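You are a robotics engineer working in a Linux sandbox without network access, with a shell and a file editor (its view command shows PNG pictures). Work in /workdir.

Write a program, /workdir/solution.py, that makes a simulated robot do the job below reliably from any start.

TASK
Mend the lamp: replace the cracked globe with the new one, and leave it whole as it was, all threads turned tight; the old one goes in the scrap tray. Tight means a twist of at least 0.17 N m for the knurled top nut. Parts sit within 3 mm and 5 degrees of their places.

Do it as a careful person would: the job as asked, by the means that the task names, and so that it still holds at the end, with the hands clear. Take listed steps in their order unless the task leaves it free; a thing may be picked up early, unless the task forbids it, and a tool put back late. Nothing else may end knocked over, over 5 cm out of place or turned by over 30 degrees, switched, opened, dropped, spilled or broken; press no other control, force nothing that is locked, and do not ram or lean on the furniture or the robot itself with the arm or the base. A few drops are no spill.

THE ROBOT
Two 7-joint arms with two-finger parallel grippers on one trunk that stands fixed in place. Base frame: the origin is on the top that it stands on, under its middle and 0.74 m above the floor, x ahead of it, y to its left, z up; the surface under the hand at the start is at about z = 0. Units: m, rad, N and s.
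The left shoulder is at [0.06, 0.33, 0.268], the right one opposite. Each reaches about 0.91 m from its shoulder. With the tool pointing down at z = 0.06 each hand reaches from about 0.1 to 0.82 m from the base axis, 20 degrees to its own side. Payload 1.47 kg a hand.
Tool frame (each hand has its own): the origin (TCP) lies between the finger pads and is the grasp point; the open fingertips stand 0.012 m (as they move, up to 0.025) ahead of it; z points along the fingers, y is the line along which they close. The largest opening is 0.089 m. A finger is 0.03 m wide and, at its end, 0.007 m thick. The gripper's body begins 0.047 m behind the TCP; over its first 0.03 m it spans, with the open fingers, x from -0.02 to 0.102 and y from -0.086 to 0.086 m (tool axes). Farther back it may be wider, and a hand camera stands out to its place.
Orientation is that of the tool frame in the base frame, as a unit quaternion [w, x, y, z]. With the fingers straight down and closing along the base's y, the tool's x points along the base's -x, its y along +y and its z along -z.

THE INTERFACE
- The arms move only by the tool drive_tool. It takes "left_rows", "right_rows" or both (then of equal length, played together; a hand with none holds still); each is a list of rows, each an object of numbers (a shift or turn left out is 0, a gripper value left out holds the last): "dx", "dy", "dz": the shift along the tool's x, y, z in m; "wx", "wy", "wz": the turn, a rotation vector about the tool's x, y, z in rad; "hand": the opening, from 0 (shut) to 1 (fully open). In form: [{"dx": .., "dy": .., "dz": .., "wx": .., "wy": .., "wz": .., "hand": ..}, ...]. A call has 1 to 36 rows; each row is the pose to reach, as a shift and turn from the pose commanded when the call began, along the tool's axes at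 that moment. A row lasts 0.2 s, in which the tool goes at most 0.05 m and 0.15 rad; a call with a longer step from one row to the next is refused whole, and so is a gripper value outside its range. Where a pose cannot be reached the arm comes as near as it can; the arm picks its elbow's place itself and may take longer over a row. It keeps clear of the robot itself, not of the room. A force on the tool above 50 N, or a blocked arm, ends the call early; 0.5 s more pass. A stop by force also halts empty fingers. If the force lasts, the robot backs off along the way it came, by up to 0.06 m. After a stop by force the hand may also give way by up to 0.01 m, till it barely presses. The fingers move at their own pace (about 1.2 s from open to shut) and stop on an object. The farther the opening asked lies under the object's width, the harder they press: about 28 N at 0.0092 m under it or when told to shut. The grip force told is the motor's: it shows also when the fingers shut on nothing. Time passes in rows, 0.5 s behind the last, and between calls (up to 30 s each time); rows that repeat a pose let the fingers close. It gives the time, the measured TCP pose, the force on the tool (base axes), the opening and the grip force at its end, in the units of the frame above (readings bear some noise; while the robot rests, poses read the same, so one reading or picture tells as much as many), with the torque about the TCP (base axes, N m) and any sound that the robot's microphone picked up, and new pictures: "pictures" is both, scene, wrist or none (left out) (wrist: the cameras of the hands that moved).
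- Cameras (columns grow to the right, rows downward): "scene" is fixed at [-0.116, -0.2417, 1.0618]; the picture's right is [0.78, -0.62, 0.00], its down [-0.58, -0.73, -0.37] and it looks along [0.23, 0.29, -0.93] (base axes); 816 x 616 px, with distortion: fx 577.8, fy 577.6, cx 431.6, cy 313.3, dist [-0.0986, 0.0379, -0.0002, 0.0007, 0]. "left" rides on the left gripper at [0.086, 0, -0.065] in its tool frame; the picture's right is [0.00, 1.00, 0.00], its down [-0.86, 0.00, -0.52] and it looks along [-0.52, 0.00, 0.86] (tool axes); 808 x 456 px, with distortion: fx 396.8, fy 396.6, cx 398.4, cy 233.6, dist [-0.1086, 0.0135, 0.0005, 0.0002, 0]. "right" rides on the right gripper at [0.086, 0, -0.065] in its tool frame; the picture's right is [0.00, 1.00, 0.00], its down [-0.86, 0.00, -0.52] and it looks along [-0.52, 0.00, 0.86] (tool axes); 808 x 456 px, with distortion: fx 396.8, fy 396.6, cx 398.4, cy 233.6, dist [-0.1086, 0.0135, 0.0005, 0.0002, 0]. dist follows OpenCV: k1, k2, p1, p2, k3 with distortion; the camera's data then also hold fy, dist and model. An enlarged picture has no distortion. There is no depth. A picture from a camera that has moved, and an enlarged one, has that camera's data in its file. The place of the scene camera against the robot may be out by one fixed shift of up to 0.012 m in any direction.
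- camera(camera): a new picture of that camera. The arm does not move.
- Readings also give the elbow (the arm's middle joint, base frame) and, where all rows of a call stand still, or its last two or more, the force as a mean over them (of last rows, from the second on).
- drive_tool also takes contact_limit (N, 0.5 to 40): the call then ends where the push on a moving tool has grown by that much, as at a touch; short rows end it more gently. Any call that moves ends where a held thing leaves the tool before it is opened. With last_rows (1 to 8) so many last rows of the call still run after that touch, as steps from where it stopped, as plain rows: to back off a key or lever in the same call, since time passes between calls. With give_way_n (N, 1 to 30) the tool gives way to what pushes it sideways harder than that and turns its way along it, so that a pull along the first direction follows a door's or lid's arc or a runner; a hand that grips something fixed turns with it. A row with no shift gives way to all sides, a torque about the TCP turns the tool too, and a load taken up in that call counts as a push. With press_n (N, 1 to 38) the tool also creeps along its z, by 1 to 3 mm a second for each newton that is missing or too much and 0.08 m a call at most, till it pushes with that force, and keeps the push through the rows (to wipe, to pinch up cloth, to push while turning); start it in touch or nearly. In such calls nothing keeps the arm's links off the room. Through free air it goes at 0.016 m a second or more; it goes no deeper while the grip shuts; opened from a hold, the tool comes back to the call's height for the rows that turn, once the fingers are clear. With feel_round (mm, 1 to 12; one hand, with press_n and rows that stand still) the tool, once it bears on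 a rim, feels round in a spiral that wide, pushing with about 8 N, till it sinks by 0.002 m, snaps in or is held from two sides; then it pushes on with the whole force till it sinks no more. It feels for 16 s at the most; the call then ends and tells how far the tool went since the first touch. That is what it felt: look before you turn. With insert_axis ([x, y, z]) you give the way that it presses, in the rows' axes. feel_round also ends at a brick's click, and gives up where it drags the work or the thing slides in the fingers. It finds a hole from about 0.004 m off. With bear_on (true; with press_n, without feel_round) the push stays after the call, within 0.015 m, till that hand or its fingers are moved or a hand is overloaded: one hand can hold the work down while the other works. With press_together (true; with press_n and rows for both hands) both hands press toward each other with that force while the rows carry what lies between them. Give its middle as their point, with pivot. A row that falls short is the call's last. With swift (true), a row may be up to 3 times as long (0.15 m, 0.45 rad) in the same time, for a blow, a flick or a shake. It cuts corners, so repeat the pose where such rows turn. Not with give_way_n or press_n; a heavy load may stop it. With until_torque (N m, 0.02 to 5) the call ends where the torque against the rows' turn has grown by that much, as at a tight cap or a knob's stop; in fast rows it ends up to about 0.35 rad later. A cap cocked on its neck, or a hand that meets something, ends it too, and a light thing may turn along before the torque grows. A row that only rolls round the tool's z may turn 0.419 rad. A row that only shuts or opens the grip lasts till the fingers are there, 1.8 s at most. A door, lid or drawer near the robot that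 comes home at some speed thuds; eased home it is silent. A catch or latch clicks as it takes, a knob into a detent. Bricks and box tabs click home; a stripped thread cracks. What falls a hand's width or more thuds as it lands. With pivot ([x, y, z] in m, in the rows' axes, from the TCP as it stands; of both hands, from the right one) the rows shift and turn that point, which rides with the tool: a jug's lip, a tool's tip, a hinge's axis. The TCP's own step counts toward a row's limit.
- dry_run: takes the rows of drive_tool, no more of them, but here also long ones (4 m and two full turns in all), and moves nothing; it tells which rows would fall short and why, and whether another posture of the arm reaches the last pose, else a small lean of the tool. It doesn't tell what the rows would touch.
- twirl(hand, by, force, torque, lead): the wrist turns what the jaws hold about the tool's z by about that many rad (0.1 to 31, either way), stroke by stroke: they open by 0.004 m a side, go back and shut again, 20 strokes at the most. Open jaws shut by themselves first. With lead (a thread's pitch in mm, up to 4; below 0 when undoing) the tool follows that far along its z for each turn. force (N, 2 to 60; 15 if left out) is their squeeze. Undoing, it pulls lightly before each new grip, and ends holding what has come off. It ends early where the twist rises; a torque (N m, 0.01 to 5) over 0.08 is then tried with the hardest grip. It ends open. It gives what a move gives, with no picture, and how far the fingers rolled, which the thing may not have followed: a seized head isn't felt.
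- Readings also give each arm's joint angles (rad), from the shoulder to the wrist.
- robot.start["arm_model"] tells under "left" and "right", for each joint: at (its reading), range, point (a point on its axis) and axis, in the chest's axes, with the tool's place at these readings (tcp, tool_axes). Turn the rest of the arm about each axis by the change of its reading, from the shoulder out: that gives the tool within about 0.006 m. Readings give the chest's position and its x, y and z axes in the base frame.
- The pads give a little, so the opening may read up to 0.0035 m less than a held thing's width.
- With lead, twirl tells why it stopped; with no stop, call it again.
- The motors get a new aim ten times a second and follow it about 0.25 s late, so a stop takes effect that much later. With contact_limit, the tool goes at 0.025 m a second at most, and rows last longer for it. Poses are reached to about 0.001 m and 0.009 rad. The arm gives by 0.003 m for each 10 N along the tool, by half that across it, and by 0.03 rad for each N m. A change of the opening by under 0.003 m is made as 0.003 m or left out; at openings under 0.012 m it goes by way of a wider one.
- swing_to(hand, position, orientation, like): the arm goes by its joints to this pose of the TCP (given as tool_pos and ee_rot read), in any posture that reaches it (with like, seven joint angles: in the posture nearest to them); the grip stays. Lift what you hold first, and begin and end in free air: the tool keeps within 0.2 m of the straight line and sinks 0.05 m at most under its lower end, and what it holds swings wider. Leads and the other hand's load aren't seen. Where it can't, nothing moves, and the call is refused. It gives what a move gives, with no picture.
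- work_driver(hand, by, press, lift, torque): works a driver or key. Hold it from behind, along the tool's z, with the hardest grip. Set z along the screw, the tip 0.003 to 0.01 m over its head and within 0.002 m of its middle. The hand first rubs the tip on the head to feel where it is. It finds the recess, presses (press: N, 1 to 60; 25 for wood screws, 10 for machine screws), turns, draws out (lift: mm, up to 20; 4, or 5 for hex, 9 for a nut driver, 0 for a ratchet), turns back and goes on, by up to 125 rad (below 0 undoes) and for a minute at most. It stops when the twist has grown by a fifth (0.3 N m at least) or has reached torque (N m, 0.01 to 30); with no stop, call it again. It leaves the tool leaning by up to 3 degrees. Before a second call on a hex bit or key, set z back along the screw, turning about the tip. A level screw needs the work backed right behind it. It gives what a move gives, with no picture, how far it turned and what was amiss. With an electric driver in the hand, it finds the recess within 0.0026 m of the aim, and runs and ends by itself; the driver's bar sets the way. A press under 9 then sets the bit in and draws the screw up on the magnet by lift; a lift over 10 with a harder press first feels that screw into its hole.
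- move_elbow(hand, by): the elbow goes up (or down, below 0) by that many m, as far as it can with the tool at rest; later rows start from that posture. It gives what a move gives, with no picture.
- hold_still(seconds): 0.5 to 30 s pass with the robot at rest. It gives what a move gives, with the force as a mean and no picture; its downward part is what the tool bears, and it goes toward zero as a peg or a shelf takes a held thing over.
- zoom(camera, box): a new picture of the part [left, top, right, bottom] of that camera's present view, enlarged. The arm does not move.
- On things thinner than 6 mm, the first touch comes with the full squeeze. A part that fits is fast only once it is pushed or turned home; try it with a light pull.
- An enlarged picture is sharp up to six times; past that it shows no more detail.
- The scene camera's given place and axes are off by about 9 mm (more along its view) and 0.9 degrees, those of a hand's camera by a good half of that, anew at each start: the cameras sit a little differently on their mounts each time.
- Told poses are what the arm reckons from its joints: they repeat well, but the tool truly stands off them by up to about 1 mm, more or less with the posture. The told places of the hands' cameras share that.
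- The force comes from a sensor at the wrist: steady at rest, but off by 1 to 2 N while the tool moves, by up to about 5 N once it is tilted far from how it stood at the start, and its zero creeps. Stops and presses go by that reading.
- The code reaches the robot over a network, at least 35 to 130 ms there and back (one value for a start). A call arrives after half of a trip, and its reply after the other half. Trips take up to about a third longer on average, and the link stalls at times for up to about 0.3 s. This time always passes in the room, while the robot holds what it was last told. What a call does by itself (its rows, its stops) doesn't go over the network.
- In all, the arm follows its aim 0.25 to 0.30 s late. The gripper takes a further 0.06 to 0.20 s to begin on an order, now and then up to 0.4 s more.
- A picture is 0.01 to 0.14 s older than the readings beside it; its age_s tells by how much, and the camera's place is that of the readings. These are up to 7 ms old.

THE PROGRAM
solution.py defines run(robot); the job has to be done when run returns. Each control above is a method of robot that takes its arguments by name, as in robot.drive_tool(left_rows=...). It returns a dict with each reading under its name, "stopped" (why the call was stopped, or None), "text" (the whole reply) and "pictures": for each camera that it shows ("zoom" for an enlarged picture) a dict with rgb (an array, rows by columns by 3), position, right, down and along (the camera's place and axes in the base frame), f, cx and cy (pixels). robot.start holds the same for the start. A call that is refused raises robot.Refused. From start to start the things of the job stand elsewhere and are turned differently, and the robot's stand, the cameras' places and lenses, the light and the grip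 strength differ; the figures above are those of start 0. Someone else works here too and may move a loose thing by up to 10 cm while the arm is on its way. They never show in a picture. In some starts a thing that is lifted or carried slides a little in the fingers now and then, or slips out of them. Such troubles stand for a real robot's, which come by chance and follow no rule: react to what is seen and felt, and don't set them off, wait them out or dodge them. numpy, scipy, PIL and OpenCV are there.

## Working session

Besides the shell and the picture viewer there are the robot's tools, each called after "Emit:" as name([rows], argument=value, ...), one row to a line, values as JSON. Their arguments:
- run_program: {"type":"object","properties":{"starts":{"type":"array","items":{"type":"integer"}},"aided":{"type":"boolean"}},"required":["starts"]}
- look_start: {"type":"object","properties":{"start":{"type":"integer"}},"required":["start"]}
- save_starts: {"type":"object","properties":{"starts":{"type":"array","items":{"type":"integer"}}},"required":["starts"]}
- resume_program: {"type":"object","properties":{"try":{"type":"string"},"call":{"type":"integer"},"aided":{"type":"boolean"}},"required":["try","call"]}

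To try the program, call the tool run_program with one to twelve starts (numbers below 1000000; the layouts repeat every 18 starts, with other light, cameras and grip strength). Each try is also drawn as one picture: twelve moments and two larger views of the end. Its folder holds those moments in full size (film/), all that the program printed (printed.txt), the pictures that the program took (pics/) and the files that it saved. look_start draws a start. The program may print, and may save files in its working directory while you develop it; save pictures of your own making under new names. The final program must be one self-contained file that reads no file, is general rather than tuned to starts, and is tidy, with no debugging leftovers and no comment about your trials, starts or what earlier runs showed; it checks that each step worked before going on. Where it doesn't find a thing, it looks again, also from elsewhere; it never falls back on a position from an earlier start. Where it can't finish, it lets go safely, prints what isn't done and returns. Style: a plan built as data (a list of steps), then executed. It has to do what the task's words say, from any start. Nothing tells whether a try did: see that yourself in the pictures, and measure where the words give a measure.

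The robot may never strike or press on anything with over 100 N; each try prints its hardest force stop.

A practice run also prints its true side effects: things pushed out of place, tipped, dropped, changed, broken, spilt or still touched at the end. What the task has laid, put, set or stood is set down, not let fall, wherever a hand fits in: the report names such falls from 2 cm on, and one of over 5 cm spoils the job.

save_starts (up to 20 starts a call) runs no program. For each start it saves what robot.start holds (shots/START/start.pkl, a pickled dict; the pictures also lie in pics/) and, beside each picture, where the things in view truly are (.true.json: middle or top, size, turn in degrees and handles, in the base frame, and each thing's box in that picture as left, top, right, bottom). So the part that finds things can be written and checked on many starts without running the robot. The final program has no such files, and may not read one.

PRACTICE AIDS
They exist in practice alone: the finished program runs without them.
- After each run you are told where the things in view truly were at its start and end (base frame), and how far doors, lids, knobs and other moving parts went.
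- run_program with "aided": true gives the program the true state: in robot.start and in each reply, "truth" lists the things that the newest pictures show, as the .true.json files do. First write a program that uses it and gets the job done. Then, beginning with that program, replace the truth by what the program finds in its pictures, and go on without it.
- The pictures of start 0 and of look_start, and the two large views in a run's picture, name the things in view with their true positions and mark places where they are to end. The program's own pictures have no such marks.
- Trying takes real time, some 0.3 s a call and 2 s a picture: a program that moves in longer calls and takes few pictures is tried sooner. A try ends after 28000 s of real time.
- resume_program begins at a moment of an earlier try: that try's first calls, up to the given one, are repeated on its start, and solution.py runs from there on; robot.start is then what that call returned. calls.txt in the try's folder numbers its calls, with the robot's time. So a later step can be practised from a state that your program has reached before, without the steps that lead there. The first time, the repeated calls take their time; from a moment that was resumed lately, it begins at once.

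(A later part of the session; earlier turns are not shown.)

```bash
cd /workdir; cat src/g_route.py src/h_arm.py
```

```text
# ---------------------------------------------------------------- planning (costs are in seconds)

BLOCKED, ELBOW_ROOM = 1000.0, 0.035


def strain(gap, margin=0.05):
    return 20 * np.maximum(1 - gap / margin, 0) ** 2


def duration(a, b):
    move = abs(a - b)
    return move.max(-1) + 0.4 * move[..., :6].sum(-1)


def ball_gap(centres, radii, others, other_radii):
    """The least gap between two sets of balls, for each posture."""
    square = np.sum(centres ** 2, -1)[..., None] + np.sum(others ** 2, -1)[..., None, :] \
        - 2 * centres @ np.swapaxes(others, -1, -2)
    return (np.sqrt(np.maximum(square, 0)) - radii[:, None] - other_radii).min((-1, -2))


class Planner:
    """Finds postures and routes for one arm with what it holds (extra: balls in the tool frame).
    Of the rest of the robot, the fixed balls bar the way, and the yielding ones make way at a cost."""

    def __init__(self, chain, extra, room, things, fixed, yielding, shunned):
        self.chain, self.extra, self.room, self.things = chain, extra, room, things
        self.fixed, self.yielding, self.shunned = fixed, yielding, np.reshape(shunned, (-1, 7))

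    def crowding(self, q, target=None):
        """What it costs to be in these postures. With a target, the hand may touch that thing and the bench."""
        centres, radii, link = self.chain.bulk(q, self.extra)
        moving, wary = link >= 2, (link >= 2) & ((link < 7) | (target is None))
        fixed, yielding = (ball_gap(centres[:, moving], radii[moving], x[:, :3], x[:, 3]) for x in (self.fixed, self.yielding))
        gaps = [fixed, (centres[:, wary, 2] - radii[wary]).min(1)]
        for outer, inner in ((link == 7, link <= 3), ((link == 5) | (link == 6), link <= 2)):
            gaps.append(ball_gap(centres[:, outer], radii[outer], centres[:, inner], radii[inner]))
        for name, thing in self.things.items():
            which = wary if name == target else moving
            x, y, z = np.moveaxis(centres[:, which], -1, 0)
            for at_x, at_y, radius, bottom, top in thing.drums():
                aside = np.maximum(np.hypot(x - at_x, y - at_y) - radius, 0)
                gaps.append((np.hypot(aside, z - np.clip(z, bottom, top)) - radii[which]).min(1))
        gap = np.min(gaps, 0)
        clutter, ground = ((x - radii[moving]).min(1) for x in self.room.gaps(centres[:, moving]))
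        return BLOCKED * (gap < 0.004) + strain(gap) + strain(clutter) + 0.5 * strain(ground, 0.03) \
            + 12 * ramp(yielding, ELBOW_ROOM + 0.02, ELBOW_ROOM)

    def awkwardness(self, q):
        """The cost of working near joint limits, near full stretch, or as in a posture that has failed."""
        spare = np.minimum(q - self.chain.limits[0], self.chain.limits[1] - q).min(1)
        agility = np.linalg.svd(self.chain.motion(q)[2], compute_uv=False)[:, -1]
        return strain(spare, 0.45) + strain(agility, 0.11) + self.ill_fame(q)

    def ill_fame(self, q):
        return 20 * np.sum(abs(q[:, None] - self.shunned).max(2) < 0.35, 1)

    def glide(self, q, position, roll=0.0, target=None):
        """Follows a straight move of the tool, with a roll, from these postures: its cost and the postures on the way."""
        start, axes = self.chain.pose(q)
        count = int(np.ceil(max(np.linalg.norm(position - start, axis=1).max() / 0.06, abs(roll) / 0.5, 1)))
        steps, lost = [q], np.zeros(len(q), bool)
        for share in np.arange(1, count + 1) / count:
            q, reached = self.chain.solve(q, start + share * (position - start), axes @ turned(share * roll * UP))
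            steps.append(q)
            lost |= ~reached
        cost = np.max([self.crowding(step, target) + self.awkwardness(step) for step in steps], 0)
        return cost + BLOCKED * lost, np.stack(steps, 1)

    def stations(self, place, low, high, target=None, roll=0.0):
        """Ways to work up and down over a place, with a roll at the low end.
        Returns their costs and their postures (station, step, joint), which run from the top down."""
        chain, bottom = self.chain, np.r_[place[:2], low]
        seeds = np.random.default_rng(0).uniform(*(0.7 * chain.limits + 0.3 * chain.limits.mean(0)), (160, 7))
        seeds[:, 0] = chain.sense * np.arctan2(*(bottom - chain.base)[1::-1])
        seeds[:60, 1:6] = [-0.3, 0, 2, 0, 1.3] + 0.5 * seeds[:60, 1:6] * [0, 1, 0, 0, 0]
        q, reached = chain.solve(seeds, bottom, DOWNWARD, rounds=30, any_roll=True)
        if not reached.any():
            return np.array([10 * BLOCKED]), chain.at[None, None]
        q = q[reached] * ([1] * 6 + [0])
        q = q[np.sort(np.unique(np.round(q / 0.3), axis=0, return_index=True)[1])]
        middles = np.arange(-6, 7) * 0.4 * (1 - abs(roll) / 5.5)
        q = (q[:, None] + np.outer(middles, np.eye(7)[6])).reshape(-1, 7)
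        cost = self.crowding(q, target) + self.awkwardness(q) + 2 * abs(q[:, [2, 4]]).sum(1)
        q = q[np.argsort(cost)[:130]]
        if roll:
            q = self.glide(q, bottom, -roll / 2, target)[1][:, -1]
        cost, column = self.glide(q, np.r_[place[:2], high], 0.0, target)
        rolling, sweep = self.glide(q, bottom, roll, target)
        return np.maximum(cost, rolling) + 0.5 * abs(q[:, [2, 4]]).sum(1), np.concatenate([column[:, ::-1], sweep], 1)

    def leg_costs(self, starts, goals):
        counts = np.ceil(duration(starts, goals) / 0.16).astype(int) + 1
        q = np.vstack([np.linspace(a, b, n + 2)[1:-1] for a, b, n in zip(starts, goals, counts)])
        cost = np.concatenate([self.crowding(chunk) for chunk in np.array_split(q, len(q) // 500 + 1)])
        cost += self.ill_fame(q) + 60 * (1 + self.chain.pose(q)[1][:, 2, 2])
        return np.array([leg.max() + 0.1 * leg.sum() for leg in np.split(cost, np.cumsum(counts)[:-1])]) \
            + duration(starts, goals) + 1

    def route(self, start, goal):
        """The cheapest way found from one posture to another, as its cost and the postures to go by."""
        best = self.leg_costs(start[None], goal[None])[0], [start, goal]
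        fair = duration(start, goal) + 4 + 2 * self.crowding(np.array([start, goal])).max()
        for spread in (0.3, 0.7):
            if best[0] < fair + 20 * (spread > 0.5):
                break
            chance = np.random.default_rng(len(self.shunned))
            vias = start + np.outer(np.linspace(0, 1, 120), goal - start) + spread * chance.normal(size=(120, 7))
            places = self.chain.pose(vias)[0]
            places[:, 2] = np.clip(places[:, 2], 0.4, 0.55)
            vias[::2] = self.chain.solve(vias[::2], places[::2], DOWNWARD, any_roll=True)[0]
            vias = np.clip(vias, self.chain.limits[0] + 0.15, self.chain.limits[1] - 0.15)
            detour = self.crowding(vias) + 0.5 * self.awkwardness(vias) + duration(start, vias) + duration(vias, goal)
            nodes = np.vstack([start, vias[np.argsort(detour)[:int(12 + 20 * spread)]], goal])
            costs, pairs = np.zeros((len(nodes), len(nodes))), np.triu_indices(len(nodes), 1)
            costs[pairs] = self.leg_costs(nodes[pairs[0]], nodes[pairs[1]])
            total, before = dijkstra(costs, directed=False, indices=len(nodes) - 1, return_predecessors=True)
            order = [0]
            while before[order[-1]] >= 0:
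                order.append(before[order[-1]])
            if total[0] < best[0]:
                best = total[0], list(nodes[order])
        return best

# ---------------------------------------------------------------- an arm

FULL_OPENING = 0.089
GIVE = 0.0006  # how far the commanded pose lies beyond the tool for each newton of a press
ROW_KEYS = ('dx', 'dy', 'dz', 'wx', 'wy', 'wz')


class Slipped(Trouble):
    """The held part has left the fingers."""


class Arm:
    """Moves one arm, and keeps what it holds (load: its name; held: its body in the tool frame)."""

    def __init__(self, robot, readings, side):
        self.robot, self.readings, self.side = robot, readings, side
        self.chain = Chain(robot.start, side)
        self.aim, self.opening = self.pose, self.width
        self.load, self.held, self.shunned = None, None, []

    def reading(self, name):
        return np.array(self.readings[f'{self.side}_{name}'], float)

    @property
    def pose(self):
        return self.reading('tool_pos'), Rotation.from_quat(np.roll(self.reading('ee_rot'), -1)).as_matrix()

    @property
    def posture(self):
        return self.reading('joint angles')

    @property
    def width(self):
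        return float(self.reading('grip_width'))

    @property
    def holding(self):
        position, axes = self.pose
        return part_at(self.load, position + axes @ self.held.foot, axes @ self.held.axis)

    def hold(self, name, body):
        position, axes = self.pose
        self.load, self.held = name, part_at(name, (body.foot - position) @ axes, body.axis @ axes)

    def extra_balls(self):
        return np.vstack([finger_balls(self.width)] + ([body_balls(self.held)] if self.load else []))

    def bulk(self):
        centres, radii, link = self.chain.bulk(self.posture[None], self.extra_balls())
        return np.c_[centres[0], radii], link

    def call(self, control, **arguments):
        """Makes a call and keeps track of the commanded pose (aim); tells whether a limit asked for ended it."""
        try:
            reply = getattr(self.robot, control)(**arguments)
        except self.robot.Refused as refusal:
            raise Trouble(f'the {self.side} arm refused a move: {refusal}')
        self.readings.update(reply)
        (position, axes), (wanted, wanted_axes), stopped = self.pose, self.aim, reply['stopped'] or ''
        if 'measured' in stopped or control == 'twirl':
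            self.aim = self.pose
        elif stopped or 'press_n' in arguments:
            depth = GIVE * max(self.reading('ft_force')[2], 0) * ('press_n' in arguments)
            self.aim = np.r_[wanted[:2], position[2] - depth], wanted_axes @ turned(roll_between(wanted_axes, axes) * UP)
        if self.load and self.width < 0.6 * PARTS[self.load].width:
            raise Slipped(f'the {self.load} slipped out of the fingers')
        if stopped and 'asked' not in stopped and 'come off' not in stopped:
            raise Trouble(f'the {self.side} arm was stopped: {stopped}')
        return bool(stopped)

    def play(self, moves, **options):
        """Plays rows of shifts and turns from the commanded pose."""
        rows = [dict(zip(ROW_KEYS, map(float, move)), hand=self.opening / FULL_OPENING) for move in moves]
        position, axes = self.aim
        self.aim = position + axes @ moves[-1][:3], axes @ turned(moves[-1][3:])
        return self.call('drive_tool', **{f'{self.side}_rows': rows}, **options)

    def check_arrival(self):
        (position, axes), (wanted, wanted_axes) = self.pose, self.aim
        if np.linalg.norm(position - wanted) > 0.006 or np.linalg.norm(axes - wanted_axes) > 0.07:
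            self.aim = self.pose
            self.shunned.append(self.posture)
            raise Trouble(f'the {self.side} arm fell short')
        if abs(position[2] - wanted[2]) > 0.0012:
            self.aim = np.r_[wanted[:2], position[2]], wanted_axes

    def drive(self, position, axes=None, step=0.04, **options):
        start, start_axes = self.aim
        turn = Rotation.from_matrix(start_axes.T @ (start_axes if axes is None else axes)).as_rotvec()
        count = int(min(36, 1 + max(np.linalg.norm(position - start) / step, np.linalg.norm(turn) / 0.13)))
        stopped = self.play(np.outer(np.arange(1, count + 1) / count, np.r_[(position - start) @ start_axes, turn]),
                            **options)
        if not options:
            self.check_arrival()
        return stopped

    def rise_to(self, height, **options):
        return self.drive(np.r_[self.aim[0][:2], height], **options)

    def roll(self, angle, pauses, **options):
        """Rolls about the tool's z after some rows at rest."""
        shares = np.r_[np.zeros(pauses), np.linspace(0, 1, int(abs(angle) / 0.3) + 2)[1:]]
        return self.play(np.outer(shares, [0, 0, 0, 0, 0, angle]), **options)

    def bear(self, force, turn=0.0):
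        """A small step that brings the force on the gripping tool toward the one given, with a roll."""
        shift = (self.reading('ft_force') - force) * GIVE * [0.3, 0.3, 0.8]
        shift -= 0.3 * shift[2] * unit((self.chain.base - self.aim[0]) * [1, 1, 0])
        self.play([np.r_[shift @ self.aim[1], 0, 0, turn]])

    def twirl(self, by, **options):
        """Turns the nut between the fingers, stroke by stroke; tells whether it came to the end of its thread."""
        ended = self.call('twirl', hand=self.side, by=float(by), lead=float(1000 * THREAD_PITCH * np.sign(by)), **options)
        self.opening = self.width if self.reading('gripper_force') < 3 else 0.0
        return ended

    def set_jaws(self, opening):
        self.opening = opening
        self.play(np.zeros((1, 6)))

    def swing(self, goal):
        """Goes by the joints, in pieces along which the tool neither strays nor sinks much."""
        line = np.linspace(self.posture, goal, 25)
        places, axes = self.chain.pose(line)
        first = 0
        while first < len(line) - 1:
            for last in range(len(line) - 1, first, -1):
                piece = places[first:last + 1]
                stray = piece - np.linspace(piece[0], piece[-1], len(piece))
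                if np.linalg.norm(stray, axis=1).max() < 0.12 and piece[:, 2].min() > piece[[0, -1], 2].min() - 0.03:
                    break
            quaternion = np.roll(Rotation.from_matrix(axes[last]).as_quat(), 1)
            self.shunned.append(line[last])
            self.call('swing_to', hand=self.side, position=places[last].tolist(), orientation=quaternion.tolist(),
                      like=line[last].tolist())
            self.shunned.pop()
            self.aim, first = (places[last], axes[last]), last
            self.check_arrival()
            if abs(self.posture - line[last]).max() > 0.4:
                raise Trouble(f'the {self.side} arm took another posture than planned')
```

```bash
cd /workdir; cat src/i_job.py
```

```text
# ---------------------------------------------------------------- the job

Station = namedtuple('Station', 'arm cost postures roll')
TRAVEL_HEIGHT = 0.34
FIRST_FIT = (30, 20, 12, 8, 5, 2.5, 2, 1.5, 1.5)
ON_BENCH = np.array([0.01, 0.01, 0, 0, 0, 0])


class Moved(Trouble):
    """A thing is not where it was thought to be, so the step is planned anew."""


class Workshop:
    """Knows where things are, looks at them, and brings a hand over them."""

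    def __init__(self, robot):
        self.robot, self.readings = robot, dict(robot.start)
        self.arms = [Arm(robot, self.readings, side) for side in ('left', 'right')]
        self.first_places = [place for arm in self.arms for place in (arm.chain.base, arm.pose[0])]
        self.first_bulk = np.vstack([arm.bulk()[0][:, :3] for arm in self.arms])
        self.stack, self.things, self.mounts = ['cracked globe', 'shade', 'cowl', 'top nut'], {}, {}
        self.views = [(camera, self.look(camera, picture=picture)) for camera, picture in robot.start['pictures'].items()]
        self.room = None

    def other(self, arm):
        return self.arms[arm is self.arms[0]]

    def restack(self, stack):
        self.stack, self.things['lamp'] = stack, lamp_with(stack, self.things['lamp'].foot)

    # ---- looking

    def look(self, camera, focus=None, picture=None):
        view = View(picture or self.robot.camera(camera=camera)['pictures'][camera], self.mounts.get(camera))
        within = np.inf if focus is None else view.depth(focus.middle)
        view.cover_balls(MAST[:, :3], MAST[:, 3], within)
        for arm in self.arms:
            bulk, link = arm.bulk()
            if arm.side == camera:
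                view.cover_fingers(*arm.pose, arm.width, 0.002 if camera in self.mounts else 0.012)
                bulk = bulk[link < 5]
            view.cover_balls(bulk[:, :3], bulk[:, 3] + 0.004, within)
        return view

    def map_room(self):
        self.room = Room([view for _, view in self.views], self.things.values(), self.first_places, self.first_bulk)

    def matches(self, name, views, centre, reach):
        """Places where the views show that thing, best first, leaving out those that another thing takes up."""
        centre = centre * [1, 1, 0]
        if name == 'tray':
            bodies = [Tray(centre, yaw) for yaw in np.linspace(0, np.pi, 4 if reach > 0.3 else 10, endpoint=False)]
        else:
            bodies = [lamp_with(self.stack, centre) if name == 'lamp' else part_at(name, centre)]
        taken = [self.things[other] for other in ('lamp', 'tray') if other in self.things and other != name]
        return [body for score, body in search(views, bodies, reach) if score > 0.2
                and all(np.linalg.norm((body.foot - other.foot)[:2]) > 0.065 for other in taken)]

    def hunt(self, name, views):
        """Searches the whole bench for a thing: in the views given, then from one lookout after another."""
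        lookouts = itertools.product((0.0, -0.8, 0.8), self.arms)
        while True:
            found = self.matches(name, views, np.array([0.3, 0, 0]), 0.75)
            if found:
                self.things[name] = found[0]
                return
            bearing, arm = next(lookouts, (None, None))
            if arm is None:
                raise Trouble(f'the {name} is nowhere to be seen')
            if self.room is None:
                self.map_room()
            place = arm.chain.base + 0.42 * np.array([np.cos(bearing), np.sin(bearing), 0])
            station = self.station(arm, place, 0.44, [0.45], None, [0.0])
            if station.cost < 60:
                self.travel(station)
                views = [self.look(arm.side), self.look('scene')]

    def sight(self, arm, name, view=None):
        """Finds a thing under the hand exactly, and says so if it has moved far."""
        thought = self.things[name]
        view = view or self.look(arm.side, thought)
        seen = self.make_out(arm, name, view)
        if seen is None:
            self.rise(arm)
            self.hunt(name, [self.look(camera) for camera in ('scene', 'left', 'right')])
            raise Moved(f'the {name} was not under the hand')
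        self.things[name] = seen
        if arm.side not in self.mounts and name != 'tray' and np.linalg.norm(seen.foot - thought.foot) < 0.06:
            self.calibrate(arm, name, view)
            raise Moved(f'the {arm.side} camera is set')
        if np.linalg.norm(self.things[name].foot - thought.foot) > 0.025:
            raise Moved(f'the {name} stands elsewhere')
        return view

    def make_out(self, arm, name, view):
        thought, hiding = self.things[name], [arm.holding] if arm.load else []
        if name == 'tray' or arm.side not in self.mounts:
            for body in hiding:
                view.cover_body(body)
            return next(iter(self.matches(name, [view], thought.foot, 0.15)), None)
        body, _, found = fit([view], thought, ON_BENCH, hiding, FIRST_FIT[2:])
        if found > 0.5:
            return body
        fits = [fit([view], match, ON_BENCH, hiding, FIRST_FIT[1:])
                for match in self.matches(name, [view], thought.foot, 0.15)[:3]]
        body, _, found = max(fits + [(body, None, found)], key=lambda result: result[2])
        return body if found > 0.3 else None

    def calibrate(self, arm, name, first_view):
        """Finds how the hand's camera is mounted, from looks at one thing with the hand rolled to and fro."""
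        thing, views, top = self.things[name], [first_view], arm.aim[0][2]
        planner, low, facings = self.planner(arm, alone=False), thing.foot[2] + thing.height + 0.05, [0.0]
        rolls = np.arange(-7, 8) * 0.35
        for height in (max(low, top - 0.17), top):
            place = np.r_[thing.foot[:2], height]
            costs = [planner.glide(arm.posture[None], place, roll, name)[0][0] for roll in rolls]
            novelty = np.arccos(np.cos(np.subtract.outer(facings[-1] + rolls, facings))).min(1)
            roll = rolls[np.argmin(costs - 8 * novelty)]
            facings.append(facings[-1] + roll)
            arm.drive(place, arm.aim[1] @ turned(roll * UP))
            views.append(self.look(arm.side, thing))
        thing, mount, found = fit(views, thing, 2 * ON_BENCH, (), FIRST_FIT, np.zeros(6))
        if found < 0.3:
            raise Trouble(f'the {name} does not show clearly')
        self.things[name], self.mounts[arm.side] = thing, mount
        self.views += [(arm.side, view) for view in views]
        for camera, view in self.views:
            view.remount(self.mounts.get(camera))
        self.map_room()

    # ---- getting there

    def planner(self, arm, alone=True, extra=None):
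        """A planner for the arm; alone, it reckons that the other arm will make way."""
        bulk, link = self.other(arm).bulk()
        return Planner(arm.chain, arm.extra_balls() if extra is None else extra, self.room, self.things,
                       np.vstack([MAST, bulk[link < 2] if alone else bulk]), bulk[link >= 2], arm.shunned)

    def station(self, arm, place, low, highs, target, rolls=(0.0,), extra=None, coming_from=None):
        """The best way for an arm to work over a place; the first of the heights and rolls are the ones liked best."""
        planner, best = self.planner(arm, extra=extra), Station(arm, np.inf, None, 0.0)
        posture = arm.posture if coming_from is None else coming_from
        for roll, high in itertools.product(rolls, highs):
            makeshift = 12 * abs(roll - rolls[0]) + 60 * (highs[0] - high)
            if makeshift < best.cost - 8:
                costs, postures = planner.stations(place, low, high, target, roll)
                costs += makeshift + duration(posture, postures[:, 0])
                if costs.min() < best.cost:
                    best = Station(arm, costs.min(), postures[costs.argmin()], roll)
        return best

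    def travel(self, station):
        """Brings the arm to the top of a station, the other arm making way if it has to."""
        arm, goal = station.arm, station.postures[0]
        if station.cost >= BLOCKED:
            raise Trouble('the place is out of reach')
        cost, route = self.planner(arm).route(arm.posture, goal)
        try:
            if cost >= BLOCKED:
                raise Trouble('no clear way was found')
            needed = np.vstack([np.linspace(a, b, 8) for a, b in zip(route, route[1:])] + [station.postures])
            centres, radii, _ = arm.chain.bulk(needed, arm.extra_balls())
            self.make_way(self.other(arm), centres.reshape(-1, 3), np.tile(radii, len(needed)))
            for posture in route[1:]:
                arm.swing(posture)
        except Slipped:
            raise
        except Trouble:
            arm.shunned.append(goal)
            raise

    def make_way(self, arm, needed, needed_radii):
        def gap(postures):
            centres, radii, link = arm.chain.bulk(postures, arm.extra_balls())
            far = link >= 2
            return np.array([ball_gap(row[far], radii[far], needed, needed_radii) for row in centres])

        present = gap(arm.posture[None])[0]
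        if present > ELBOW_ROOM:
            return
        planner, chain = self.planner(arm, alone=False), arm.chain
        bearing, reach, height = np.array(list(itertools.product(np.arange(-2.6, 2.7, 0.2), (0.28, 0.42), (0.4, 0.55)))).T
        postures = np.tile([0, -0.3, 0, 2, 0, 1.3, np.clip(arm.posture[6], -2.3, 2.3)], (len(bearing), 1))
        postures[:, 0] = chain.sense * bearing
        places = chain.base + np.c_[reach * np.cos(bearing), reach * np.sin(bearing), height]
        postures = chain.solve(postures, places, DOWNWARD, rounds=10, any_roll=True)[0]
        gaps = gap(postures)
        costs = planner.crowding(postures) + 2 * strain(gaps, 0.25) + BLOCKED * (gaps < 0.01) + duration(arm.posture, postures)
        for k in np.argsort(costs)[:5]:
            if 0.01 < present > gaps[k] - 0.01:
                return
            cost, route = planner.route(arm.posture, postures[k])
            if max(cost, costs[k]) < BLOCKED:
                for posture in route[1:]:
                    arm.swing(posture)
                return
        raise Trouble(f'the {arm.side} arm cannot make way')

    def rise(self, arm):
        """Takes the hand straight up, as far toward the height for travel as it can go."""
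        place, planner = arm.aim[0], self.planner(arm, alone=False)
        for height in np.arange(TRAVEL_HEIGHT, place[2] + 0.01, -0.015):
            steps = planner.glide(arm.posture[None], np.r_[place[:2], height])[1]
            if planner.awkwardness(steps[:, -1])[0] < 14 + planner.awkwardness(steps[:, 0])[0]:
                arm.rise_to(height)
                return
```

```bash
cd /workdir; cat src/j_work.py
```

```text
PROBES = [(0, 0), *(0.0016 * CIRCLE[[0, 10, 7, 17, 13, 3]]), *(0.0032 * CIRCLE[[0, 10, 5, 15, 2, 12, 8, 18]])]
TIGHT, TIGHT_ENOUGH = 0.235, 0.19
STROKES = (3.2, 2.0)
WHOLE_THREAD = 2 * np.pi * (THREAD_START - PARTS['top nut'].seat) / THREAD_PITCH


class Job(Workshop):
    """The steps of the plan. Each can be begun again after a trouble, and goes on from how things stand."""

    def __init__(self, robot):
        super().__init__(robot)
        self.undone, self.push, self.last_arm = 0.0, 11.0, None
        self.spots, self.bad_spots = {}, []

    # ---- steps

    def survey(self):
        for name in ('lamp', 'tray', 'new globe'):
            if name not in self.things:
                self.hunt(name, [view for _, view in self.views])
        self.map_room()
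        if not self.mounts:
            station = min((self.lamp_station(arm, 'top nut') for arm in self.arms), key=lambda s: s.cost)
            self.travel(station)
            self.last_arm = station.arm
            self.sight(station.arm, 'lamp')
        self.set_scene_camera()

    def carry(self, name, goal):
        arm = next((arm for arm in self.arms if arm.load == name), None)
        if arm is None:
            station = self.station_to_take(name, goal)
            arm = self.last_arm = station.arm
            self.take(station, name)
        if goal == 'bench':
            return self.set_aside([arm])
        station = self.goal_station(arm, name, goal)
        if station.cost > 150 + self.goal_station(self.other(arm), name, goal).cost:
            self.set_aside([arm, self.other(arm)])
            raise Moved(f'the {name} is handed over')
        self.travel(station)
        if goal == 'tray':
            self.put_in_tray(arm)
        else:
            self.put_on_lamp(station)

    def loosen(self):
        arm = self.reach_nut(-1)
        twists = self.wrench(arm, -0.1, lambda twists: len(twists) > 6 and max(twists[-2:]) < 0.1)
        if twists[-1] > 0.1:
            raise Trouble('the top nut does not come loose')

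    def run_down(self):
        arm = self.reach_nut(1)
        for _ in range(4):
            seated = arm.twirl(31, torque=0.06)
            self.undone = max(self.undone - abs(self.readings['fingers rolled']), 0.0)
            if seated and self.undone < 12:
                self.undone = 0.0
                return self.rise(arm)
        raise Trouble('the top nut does not run down')

    def tighten(self):
        arm = self.reach_nut(1)
        twists = self.wrench(arm, 0.06, lambda twists: twists[-1] > TIGHT or np.sum(np.array(twists) > 0.13) > 7)
        if max(twists) < TIGHT_ENOUGH:
            self.push += 3
            raise Trouble('the top nut is not tight')

    def clear_hands(self):
        for arm in self.arms:
            self.rise(arm)

    # ---- choosing

    def reluctance(self, station):
        return station.cost + 10 * (station.arm.side not in self.mounts) + 12 * (station.arm is not self.last_arm)

    def hand_with(self, name):
        part = PARTS[name]
        return np.vstack([finger_balls(part.opening), body_balls(part_at(name, part.grip * UP, -UP))])

    def lamp_station(self, arm, name, way=-1, coming_from=None):
        part = PARTS[name]
        least = max(ROD_TIP + part.grip + 0.012, 0.28)
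        return self.station(arm, self.things['lamp'].foot, part.seat + part.grip,
                            [TRAVEL_HEIGHT, (TRAVEL_HEIGHT + least) / 2, least], 'lamp',
                            way * np.array(STROKES) if name == 'top nut' else [0.0], self.hand_with(name), coming_from)

    def bench_station(self, arm, name, foot, target, coming_from=None):
        return self.station(arm, foot, foot[2] + PARTS[name].grip, [TRAVEL_HEIGHT, 0.26, 0.18], target, [0.0],
                            self.hand_with(name), coming_from)

    def goal_station(self, arm, name, goal, coming_from=None):
        if goal == 'lamp':
            return self.lamp_station(arm, name, 1, coming_from)
        return self.bench_station(arm, name, self.things['tray'].foot + TRAY_FLOOR * UP, 'tray', coming_from)

    def station_to_take(self, name, goal):
        """Chooses the arm that takes a part, with an eye to where the part is to go."""
        stations = [self.lamp_station(arm, name) if name in self.stack
                    else self.bench_station(arm, name, self.things[name].foot, name) for arm in self.arms]
        onward = np.zeros(2) if goal == 'bench' else np.array(
            [self.goal_station(s.arm, name, goal, s.postures[0]).cost for s in stations])
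        onward = np.minimum(onward, onward[::-1] + 150)
        return stations[np.argmin([self.reluctance(station) for station in stations] + onward)]

    def free_spot(self, name, arms):
        """A place of bare bench for a part, near the lamp and in good reach of the arms."""
        ground, radius = GRID[:, :, 0], PARTS[name].solid.radius
        taken = list(self.things.values()) + [part_at(*spot) for spot in self.spots.items()]
        clearance = [np.linalg.norm(ground - thing.foot * [1, 1, 0], axis=2) - thing.radius for thing in taken]
        spare = np.min([self.room.bare] + clearance, 0) - radius
        distance = np.linalg.norm(ground - self.things['lamp'].foot, axis=2)
        costs = strain(spare, 0.05) + 20 * abs(distance - 0.19) + strain(self.room.trust, 0.08) + BLOCKED * (spare < 0.01)
        for spot in self.bad_spots:
            costs += 30 * (np.linalg.norm(ground - spot, axis=2) < 0.05)
        for arm in arms:
            costs += 60 * np.maximum(abs(np.linalg.norm(ground - arm.chain.base, axis=2) - 0.45) - 0.15, 0)
        best = BLOCKED, None
        for _ in range(12):
            cell = np.unravel_index(costs.argmin(), costs.shape)
            if costs[cell] + 4 < best[0]:
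                cost = costs[cell] + sum(self.bench_station(arm, name, ground[cell], 'bench').cost for arm in arms)
                best = min(best, (cost, ground[cell]), key=lambda choice: choice[0])
            costs[np.linalg.norm(ground - ground[cell], axis=2) < 0.06] += BLOCKED
        if best[1] is None:
            raise Trouble(f'there is no room for the {name}')
        return best[1]

    def set_scene_camera(self):
        """Corrects the scene camera by the lamp, and places the tray and the new globe better with it."""
        view, lamp = self.look('scene'), self.things['lamp']
        seen = self.matches('lamp', [view], lamp.foot, 0.06)
        if seen:
            shift = view.pixels(seen[0].middle) - view.pixels(lamp.middle)
            self.mounts['scene'] = np.r_[0, 0, 0, shift[1] / view.f, -shift[0] / view.f, 0]
        self.views.append(('scene', view))
        for camera, view in self.views:
            view.remount(self.mounts.get(camera))
        for name in ('tray', 'new globe'):
            seen = self.matches(name, [view for _, view in self.views], self.things[name].foot, 0.09)
            self.things[name] = seen[0] if seen else self.things[name]
        self.map_room()

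    # ---- taking

    def take(self, station, name):
        arm, part, on_lamp = station.arm, PARTS[name], name in self.stack
        self.travel(station)
        top, home = arm.aim[0][2], 'lamp' if on_lamp else name
        self.sight(arm, home)
        arm.opening = part.opening
        arm.drive(self.things[home].foot + (on_lamp * part.seat + part.solid.height + 0.04) * UP)
        view = self.sight(arm, home)
        body = self.things[home]
        if on_lamp:
            body = self.nut_on_lamp() if name == 'top nut' else self.part_on_lamp(view, name, 0.001)
        self.come_round(arm, name, body)
        if on_lamp and name == 'top nut':
            self.unscrew(arm)
        else:
            self.shut_on(arm, name)
            if on_lamp and not self.comes_free(arm, part.entry - part.seat + 0.005):
                raise Trouble(f'the {name} does not come off')
        position, axes = arm.pose
        aside = 0 if on_lamp else axes[:, 0] * (axes[:2, 0] @ (body.foot - position)[:2])
        arm.hold(name, part_at(name, position + aside + part.grip * axes[:, 2], -axes[:, 2]))
        if on_lamp:
            self.restack(self.stack[:-1])
        else:
            del self.things[name]
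        arm.rise_to(top, step=0.03)

    def part_on_lamp(self, view, name, slack):
        lamp = self.things['lamp']
        expected = part_at(name, lamp.foot + PARTS[name].seat * UP)
        below = lamp_with(self.stack[:self.stack.index(name)], lamp.foot)
        body, _, found = fit([view], expected, [slack, slack, 0, 0, 0, 0], [below])
        return body if found > 0.4 else expected

    def nut_on_lamp(self):
        height = min(PARTS['top nut'].seat + THREAD_PITCH * self.undone / (2 * np.pi), THREAD_START)
        return part_at('top nut', self.things['lamp'].foot + height * UP)

    def come_round(self, arm, name, body):
        """Lowers the open fingers round a part."""
        arm.opening, grasp = PARTS[name].opening, body.foot + PARTS[name].grip * UP
        if arm.aim[0][2] > grasp[2] + 0.04 or np.linalg.norm((arm.aim[0] - grasp)[:2]) > 0.002:
            arm.drive(grasp + 0.03 * UP)
        if arm.drive(grasp, step=0.005, contact_limit=5):
            raise Trouble(f'the fingers met something on their way round the {name}')

    def shut_on(self, arm, name):
        arm.set_jaws(0.0)
        if abs(arm.width - PARTS[name].width) > 0.004:
            raise Trouble(f'the fingers did not shut on the {name}')

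    def comes_free(self, arm, way=0.012):
        """Pulls lightly at the gripped part, and goes back if the lamp holds it."""
        height = arm.pose[0][2]
        if not arm.rise_to(height + way, step=way / 10, contact_limit=7 + max(arm.reading('ft_force')[2], 0) / 2):
            return True
        arm.rise_to(height)
        return False

    # ---- the nut

    def reach_nut(self, way):
        """Brings open fingers round the nut on the lamp, to turn it that way; returns the arm."""
        station = min((self.lamp_station(arm, 'top nut', way) for arm in self.arms), key=self.reluctance)
        arm = self.last_arm = station.arm
        self.travel(station)
        self.sight(arm, 'lamp')
        arm.opening = PARTS['top nut'].opening
        arm.drive(self.nut_on_lamp().foot + 0.06 * UP)
        self.sight(arm, 'lamp')
        self.come_round(arm, 'top nut', self.nut_on_lamp().moved(0.001 * UP))
        return arm

    def wrench(self, arm, step, enough):
        """Turns the nut in small steps till the twists read are enough, and returns them.
        The hand bears straight down meanwhile, so that the loose lamp neither tips nor turns along."""
        force, torque, twists = arm.reading('ft_force'), arm.reading('ft_torque')[2], [0.0]
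        self.shut_on(arm, 'top nut')
        for share in (0, 0.3, 0.6, 0.9, 1, 1):
            arm.bear(force + share * self.push * UP)
        while len(twists) < 25 and not enough(twists):
            arm.bear(force + self.push * UP, step)
            twists.append(np.sign(step) * (arm.reading('ft_torque')[2] - torque))
        for share in (0.4, 0, 0):
            arm.bear(force + share * self.push * UP)
        arm.set_jaws(PARTS['top nut'].opening)
        arm.aim = arm.pose
        self.rise(arm)
        return twists

    def unscrew(self, arm):
        """Turns the loosened nut till it is off its thread, and ends holding it."""
        for _ in range(3):
            off = arm.twirl(-25)
            self.undone = min(self.undone + abs(self.readings['fingers rolled']), WHOLE_THREAD)
            if off and arm.opening == 0:
                return
        self.shut_on(arm, 'top nut')
        if not self.comes_free(arm):
            raise Trouble('the top nut does not come off')

    def start_thread(self, station):
        """Turns the nut, which lies on the rod, till its thread holds."""
        arm = station.arm
        arm.roll(station.roll, 2, press_n=4, until_torque=0.08)
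        if self.comes_free(arm):
            arm.hold(self.stack[-1], part_at('top nut', arm.pose[0] - PARTS['top nut'].grip * UP))
            self.restack(self.stack[:-1])
            raise Trouble('the thread did not take the top nut')
        self.undone = WHOLE_THREAD - station.roll

    # ---- putting

    def see_load(self, arm, view):
        """Measures how the part sits in the fingers."""
        thought, axes = arm.holding, arm.pose[1]
        body, _, found = fit([view], thought, [0.0005, 0.0015, 0.001, 0, 0, 0], (), FIRST_FIT[3:], axes=axes)
        slid, _, slid_found = fit([view], thought, [0.004, 0.0015, 0.006, 0.005, 0.06, 0], (), FIRST_FIT, axes=axes)
        change = max(np.linalg.norm(slid.foot - thought.foot) / 0.003, np.linalg.norm(slid.axis - thought.axis) / 0.03)
        if change > 1 and slid_found > found + 0.15:
            body, found = slid, slid_found
        if found > 0.35:
            arm.hold(arm.load, body)

    def bring_load(self, arm, foot, **options):
        """Moves the hand so that the held part stands upright with its foot there."""
        axes = arm.aim[1]
        lean = np.cross(axes @ arm.held.axis, UP)
        axes = turned(lean) @ axes if np.linalg.norm(lean) > 0.02 else axes
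        return arm.drive(foot + arm.held.height / 2 * UP - axes @ arm.held.middle, axes, **options)

    def lower_load(self, arm, foot, entry):
        """Lowers the held part till it touches; returns how far it then stands above the foot given."""
        if not self.bring_load(arm, np.r_[foot[:2], entry + 0.005], step=0.005, contact_limit=5):
            if not self.bring_load(arm, foot - 0.01 * UP, step=0.002, contact_limit=3.5):
                return -np.inf
        return arm.holding.foot[2] - foot[2]

    def stand_on(self, arm, foot, above):
        """Sets the held part down on a level place, coming from the height above."""
        name, top = arm.load, arm.aim[0][2]
        self.bring_load(arm, foot + above * UP)
        if not -0.008 < self.lower_load(arm, foot, foot[2]) < 0.012:
            raise Trouble(f'the {name} does not come to stand where it should')
        self.things[name], arm.load = part_at(name, np.r_[arm.holding.foot[:2], foot[2]]), None
        arm.set_jaws(PARTS[name].opening)
        arm.rise_to(top)

    def set_aside(self, arms):
        """Stands the first arm's part on the bench, where the arms reach it. Larger parts choose their places first."""
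        arm = arms[0]
        for name in self.stack[1:] + [arm.load]:
            if name not in self.spots:
                self.spots[name] = self.free_spot(name, arms)
        spot = self.spots.pop(arm.load)
        self.bad_spots.append(spot)
        self.travel(self.bench_station(arm, arm.load, spot, 'bench'))
        self.see_load(arm, self.look(arm.side, arm.holding))
        self.stand_on(arm, spot, 0.025)
        self.bad_spots.pop()

    def put_in_tray(self, arm):
        view = self.look(arm.side, self.things['tray'])
        self.see_load(arm, view)
        self.sight(arm, 'tray', view)
        self.stand_on(arm, self.things['tray'].foot + TRAY_FLOOR * UP, 0.05)

    def put_on_lamp(self, station):
        arm, name = station.arm, station.arm.load
        part, top = PARTS[name], arm.aim[0][2]
        seat = THREAD_START if name == 'top nut' else part.seat
        hover = min(ROD_TIP + 0.02, top - part.grip)
        self.bring_load(arm, self.things['lamp'].foot + hover * UP - part.solid.radius * arm.aim[1][:, 0])
        view = self.look(arm.side, self.things['lamp'])
        self.see_load(arm, view)
        self.sight(arm, 'lamp', view)
        centre = self.things['lamp'].foot
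        self.bring_load(arm, centre + hover * UP)
        for probe in PROBES:
            foot = centre + np.r_[probe, seat]
            if self.lower_load(arm, foot, part.entry) > part.leeway:
                arm.roll(0.0, 8, press_n=6)
            if arm.holding.foot[2] - seat < part.leeway:
                break
            arm.rise_to(arm.pose[0][2] + 0.005)
        else:
            raise Trouble(f'the {name} does not go onto the lamp')
        arm.load = None
        self.restack(self.stack + [name])
        if name == 'top nut':
            self.start_thread(station)
        arm.set_jaws(part.opening)
        arm.rise_to(top)

    # ---- after a trouble

    def recover(self, trouble):
        self.spots.clear()
        for arm in self.arms:
            if isinstance(trouble, Slipped) and arm.load and arm.width < 0.6 * PARTS[arm.load].width:
                self.things[arm.load], arm.load = part_at(arm.load, arm.holding.foot * [1, 1, 0]), None
            if not arm.load and arm.opening == 0:
                arm.set_jaws(min(arm.width + 0.02, FULL_OPENING))
            self.rise(arm)


PLAN = [
    ('find the lamp, the scrap tray and the new globe', Job.survey),
    ('loosen the top nut', Job.loosen),
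    ('unscrew the top nut and set it aside', Job.carry, 'top nut', 'bench'),
    ('set the cowl aside', Job.carry, 'cowl', 'bench'),
    ('set the shade aside', Job.carry, 'shade', 'bench'),
    ('put the cracked globe in the scrap tray', Job.carry, 'cracked globe', 'tray'),
    ('fit the new globe', Job.carry, 'new globe', 'lamp'),
    ('put the shade back', Job.carry, 'shade', 'lamp'),
    ('put the cowl back', Job.carry, 'cowl', 'lamp'),
    ('start the top nut on its thread', Job.carry, 'top nut', 'lamp'),
    ('run the top nut down', Job.run_down),
    ('turn the top nut tight', Job.tighten),
    ('take the hands clear', Job.clear_hands),
]


def run(robot):
    job = Job(robot)
    for number, (title, step, *arguments) in enumerate(PLAN):
        for _ in range(8):
            try:
                step(job, *arguments)
                break
            except Trouble as trouble:
                print(f'{title}: {trouble}')
                job.recover(trouble)
        else:
            print('Not done:', '; '.join(entry[0] for entry in PLAN[number:]))
            return
    print('The lamp is mended.')
```

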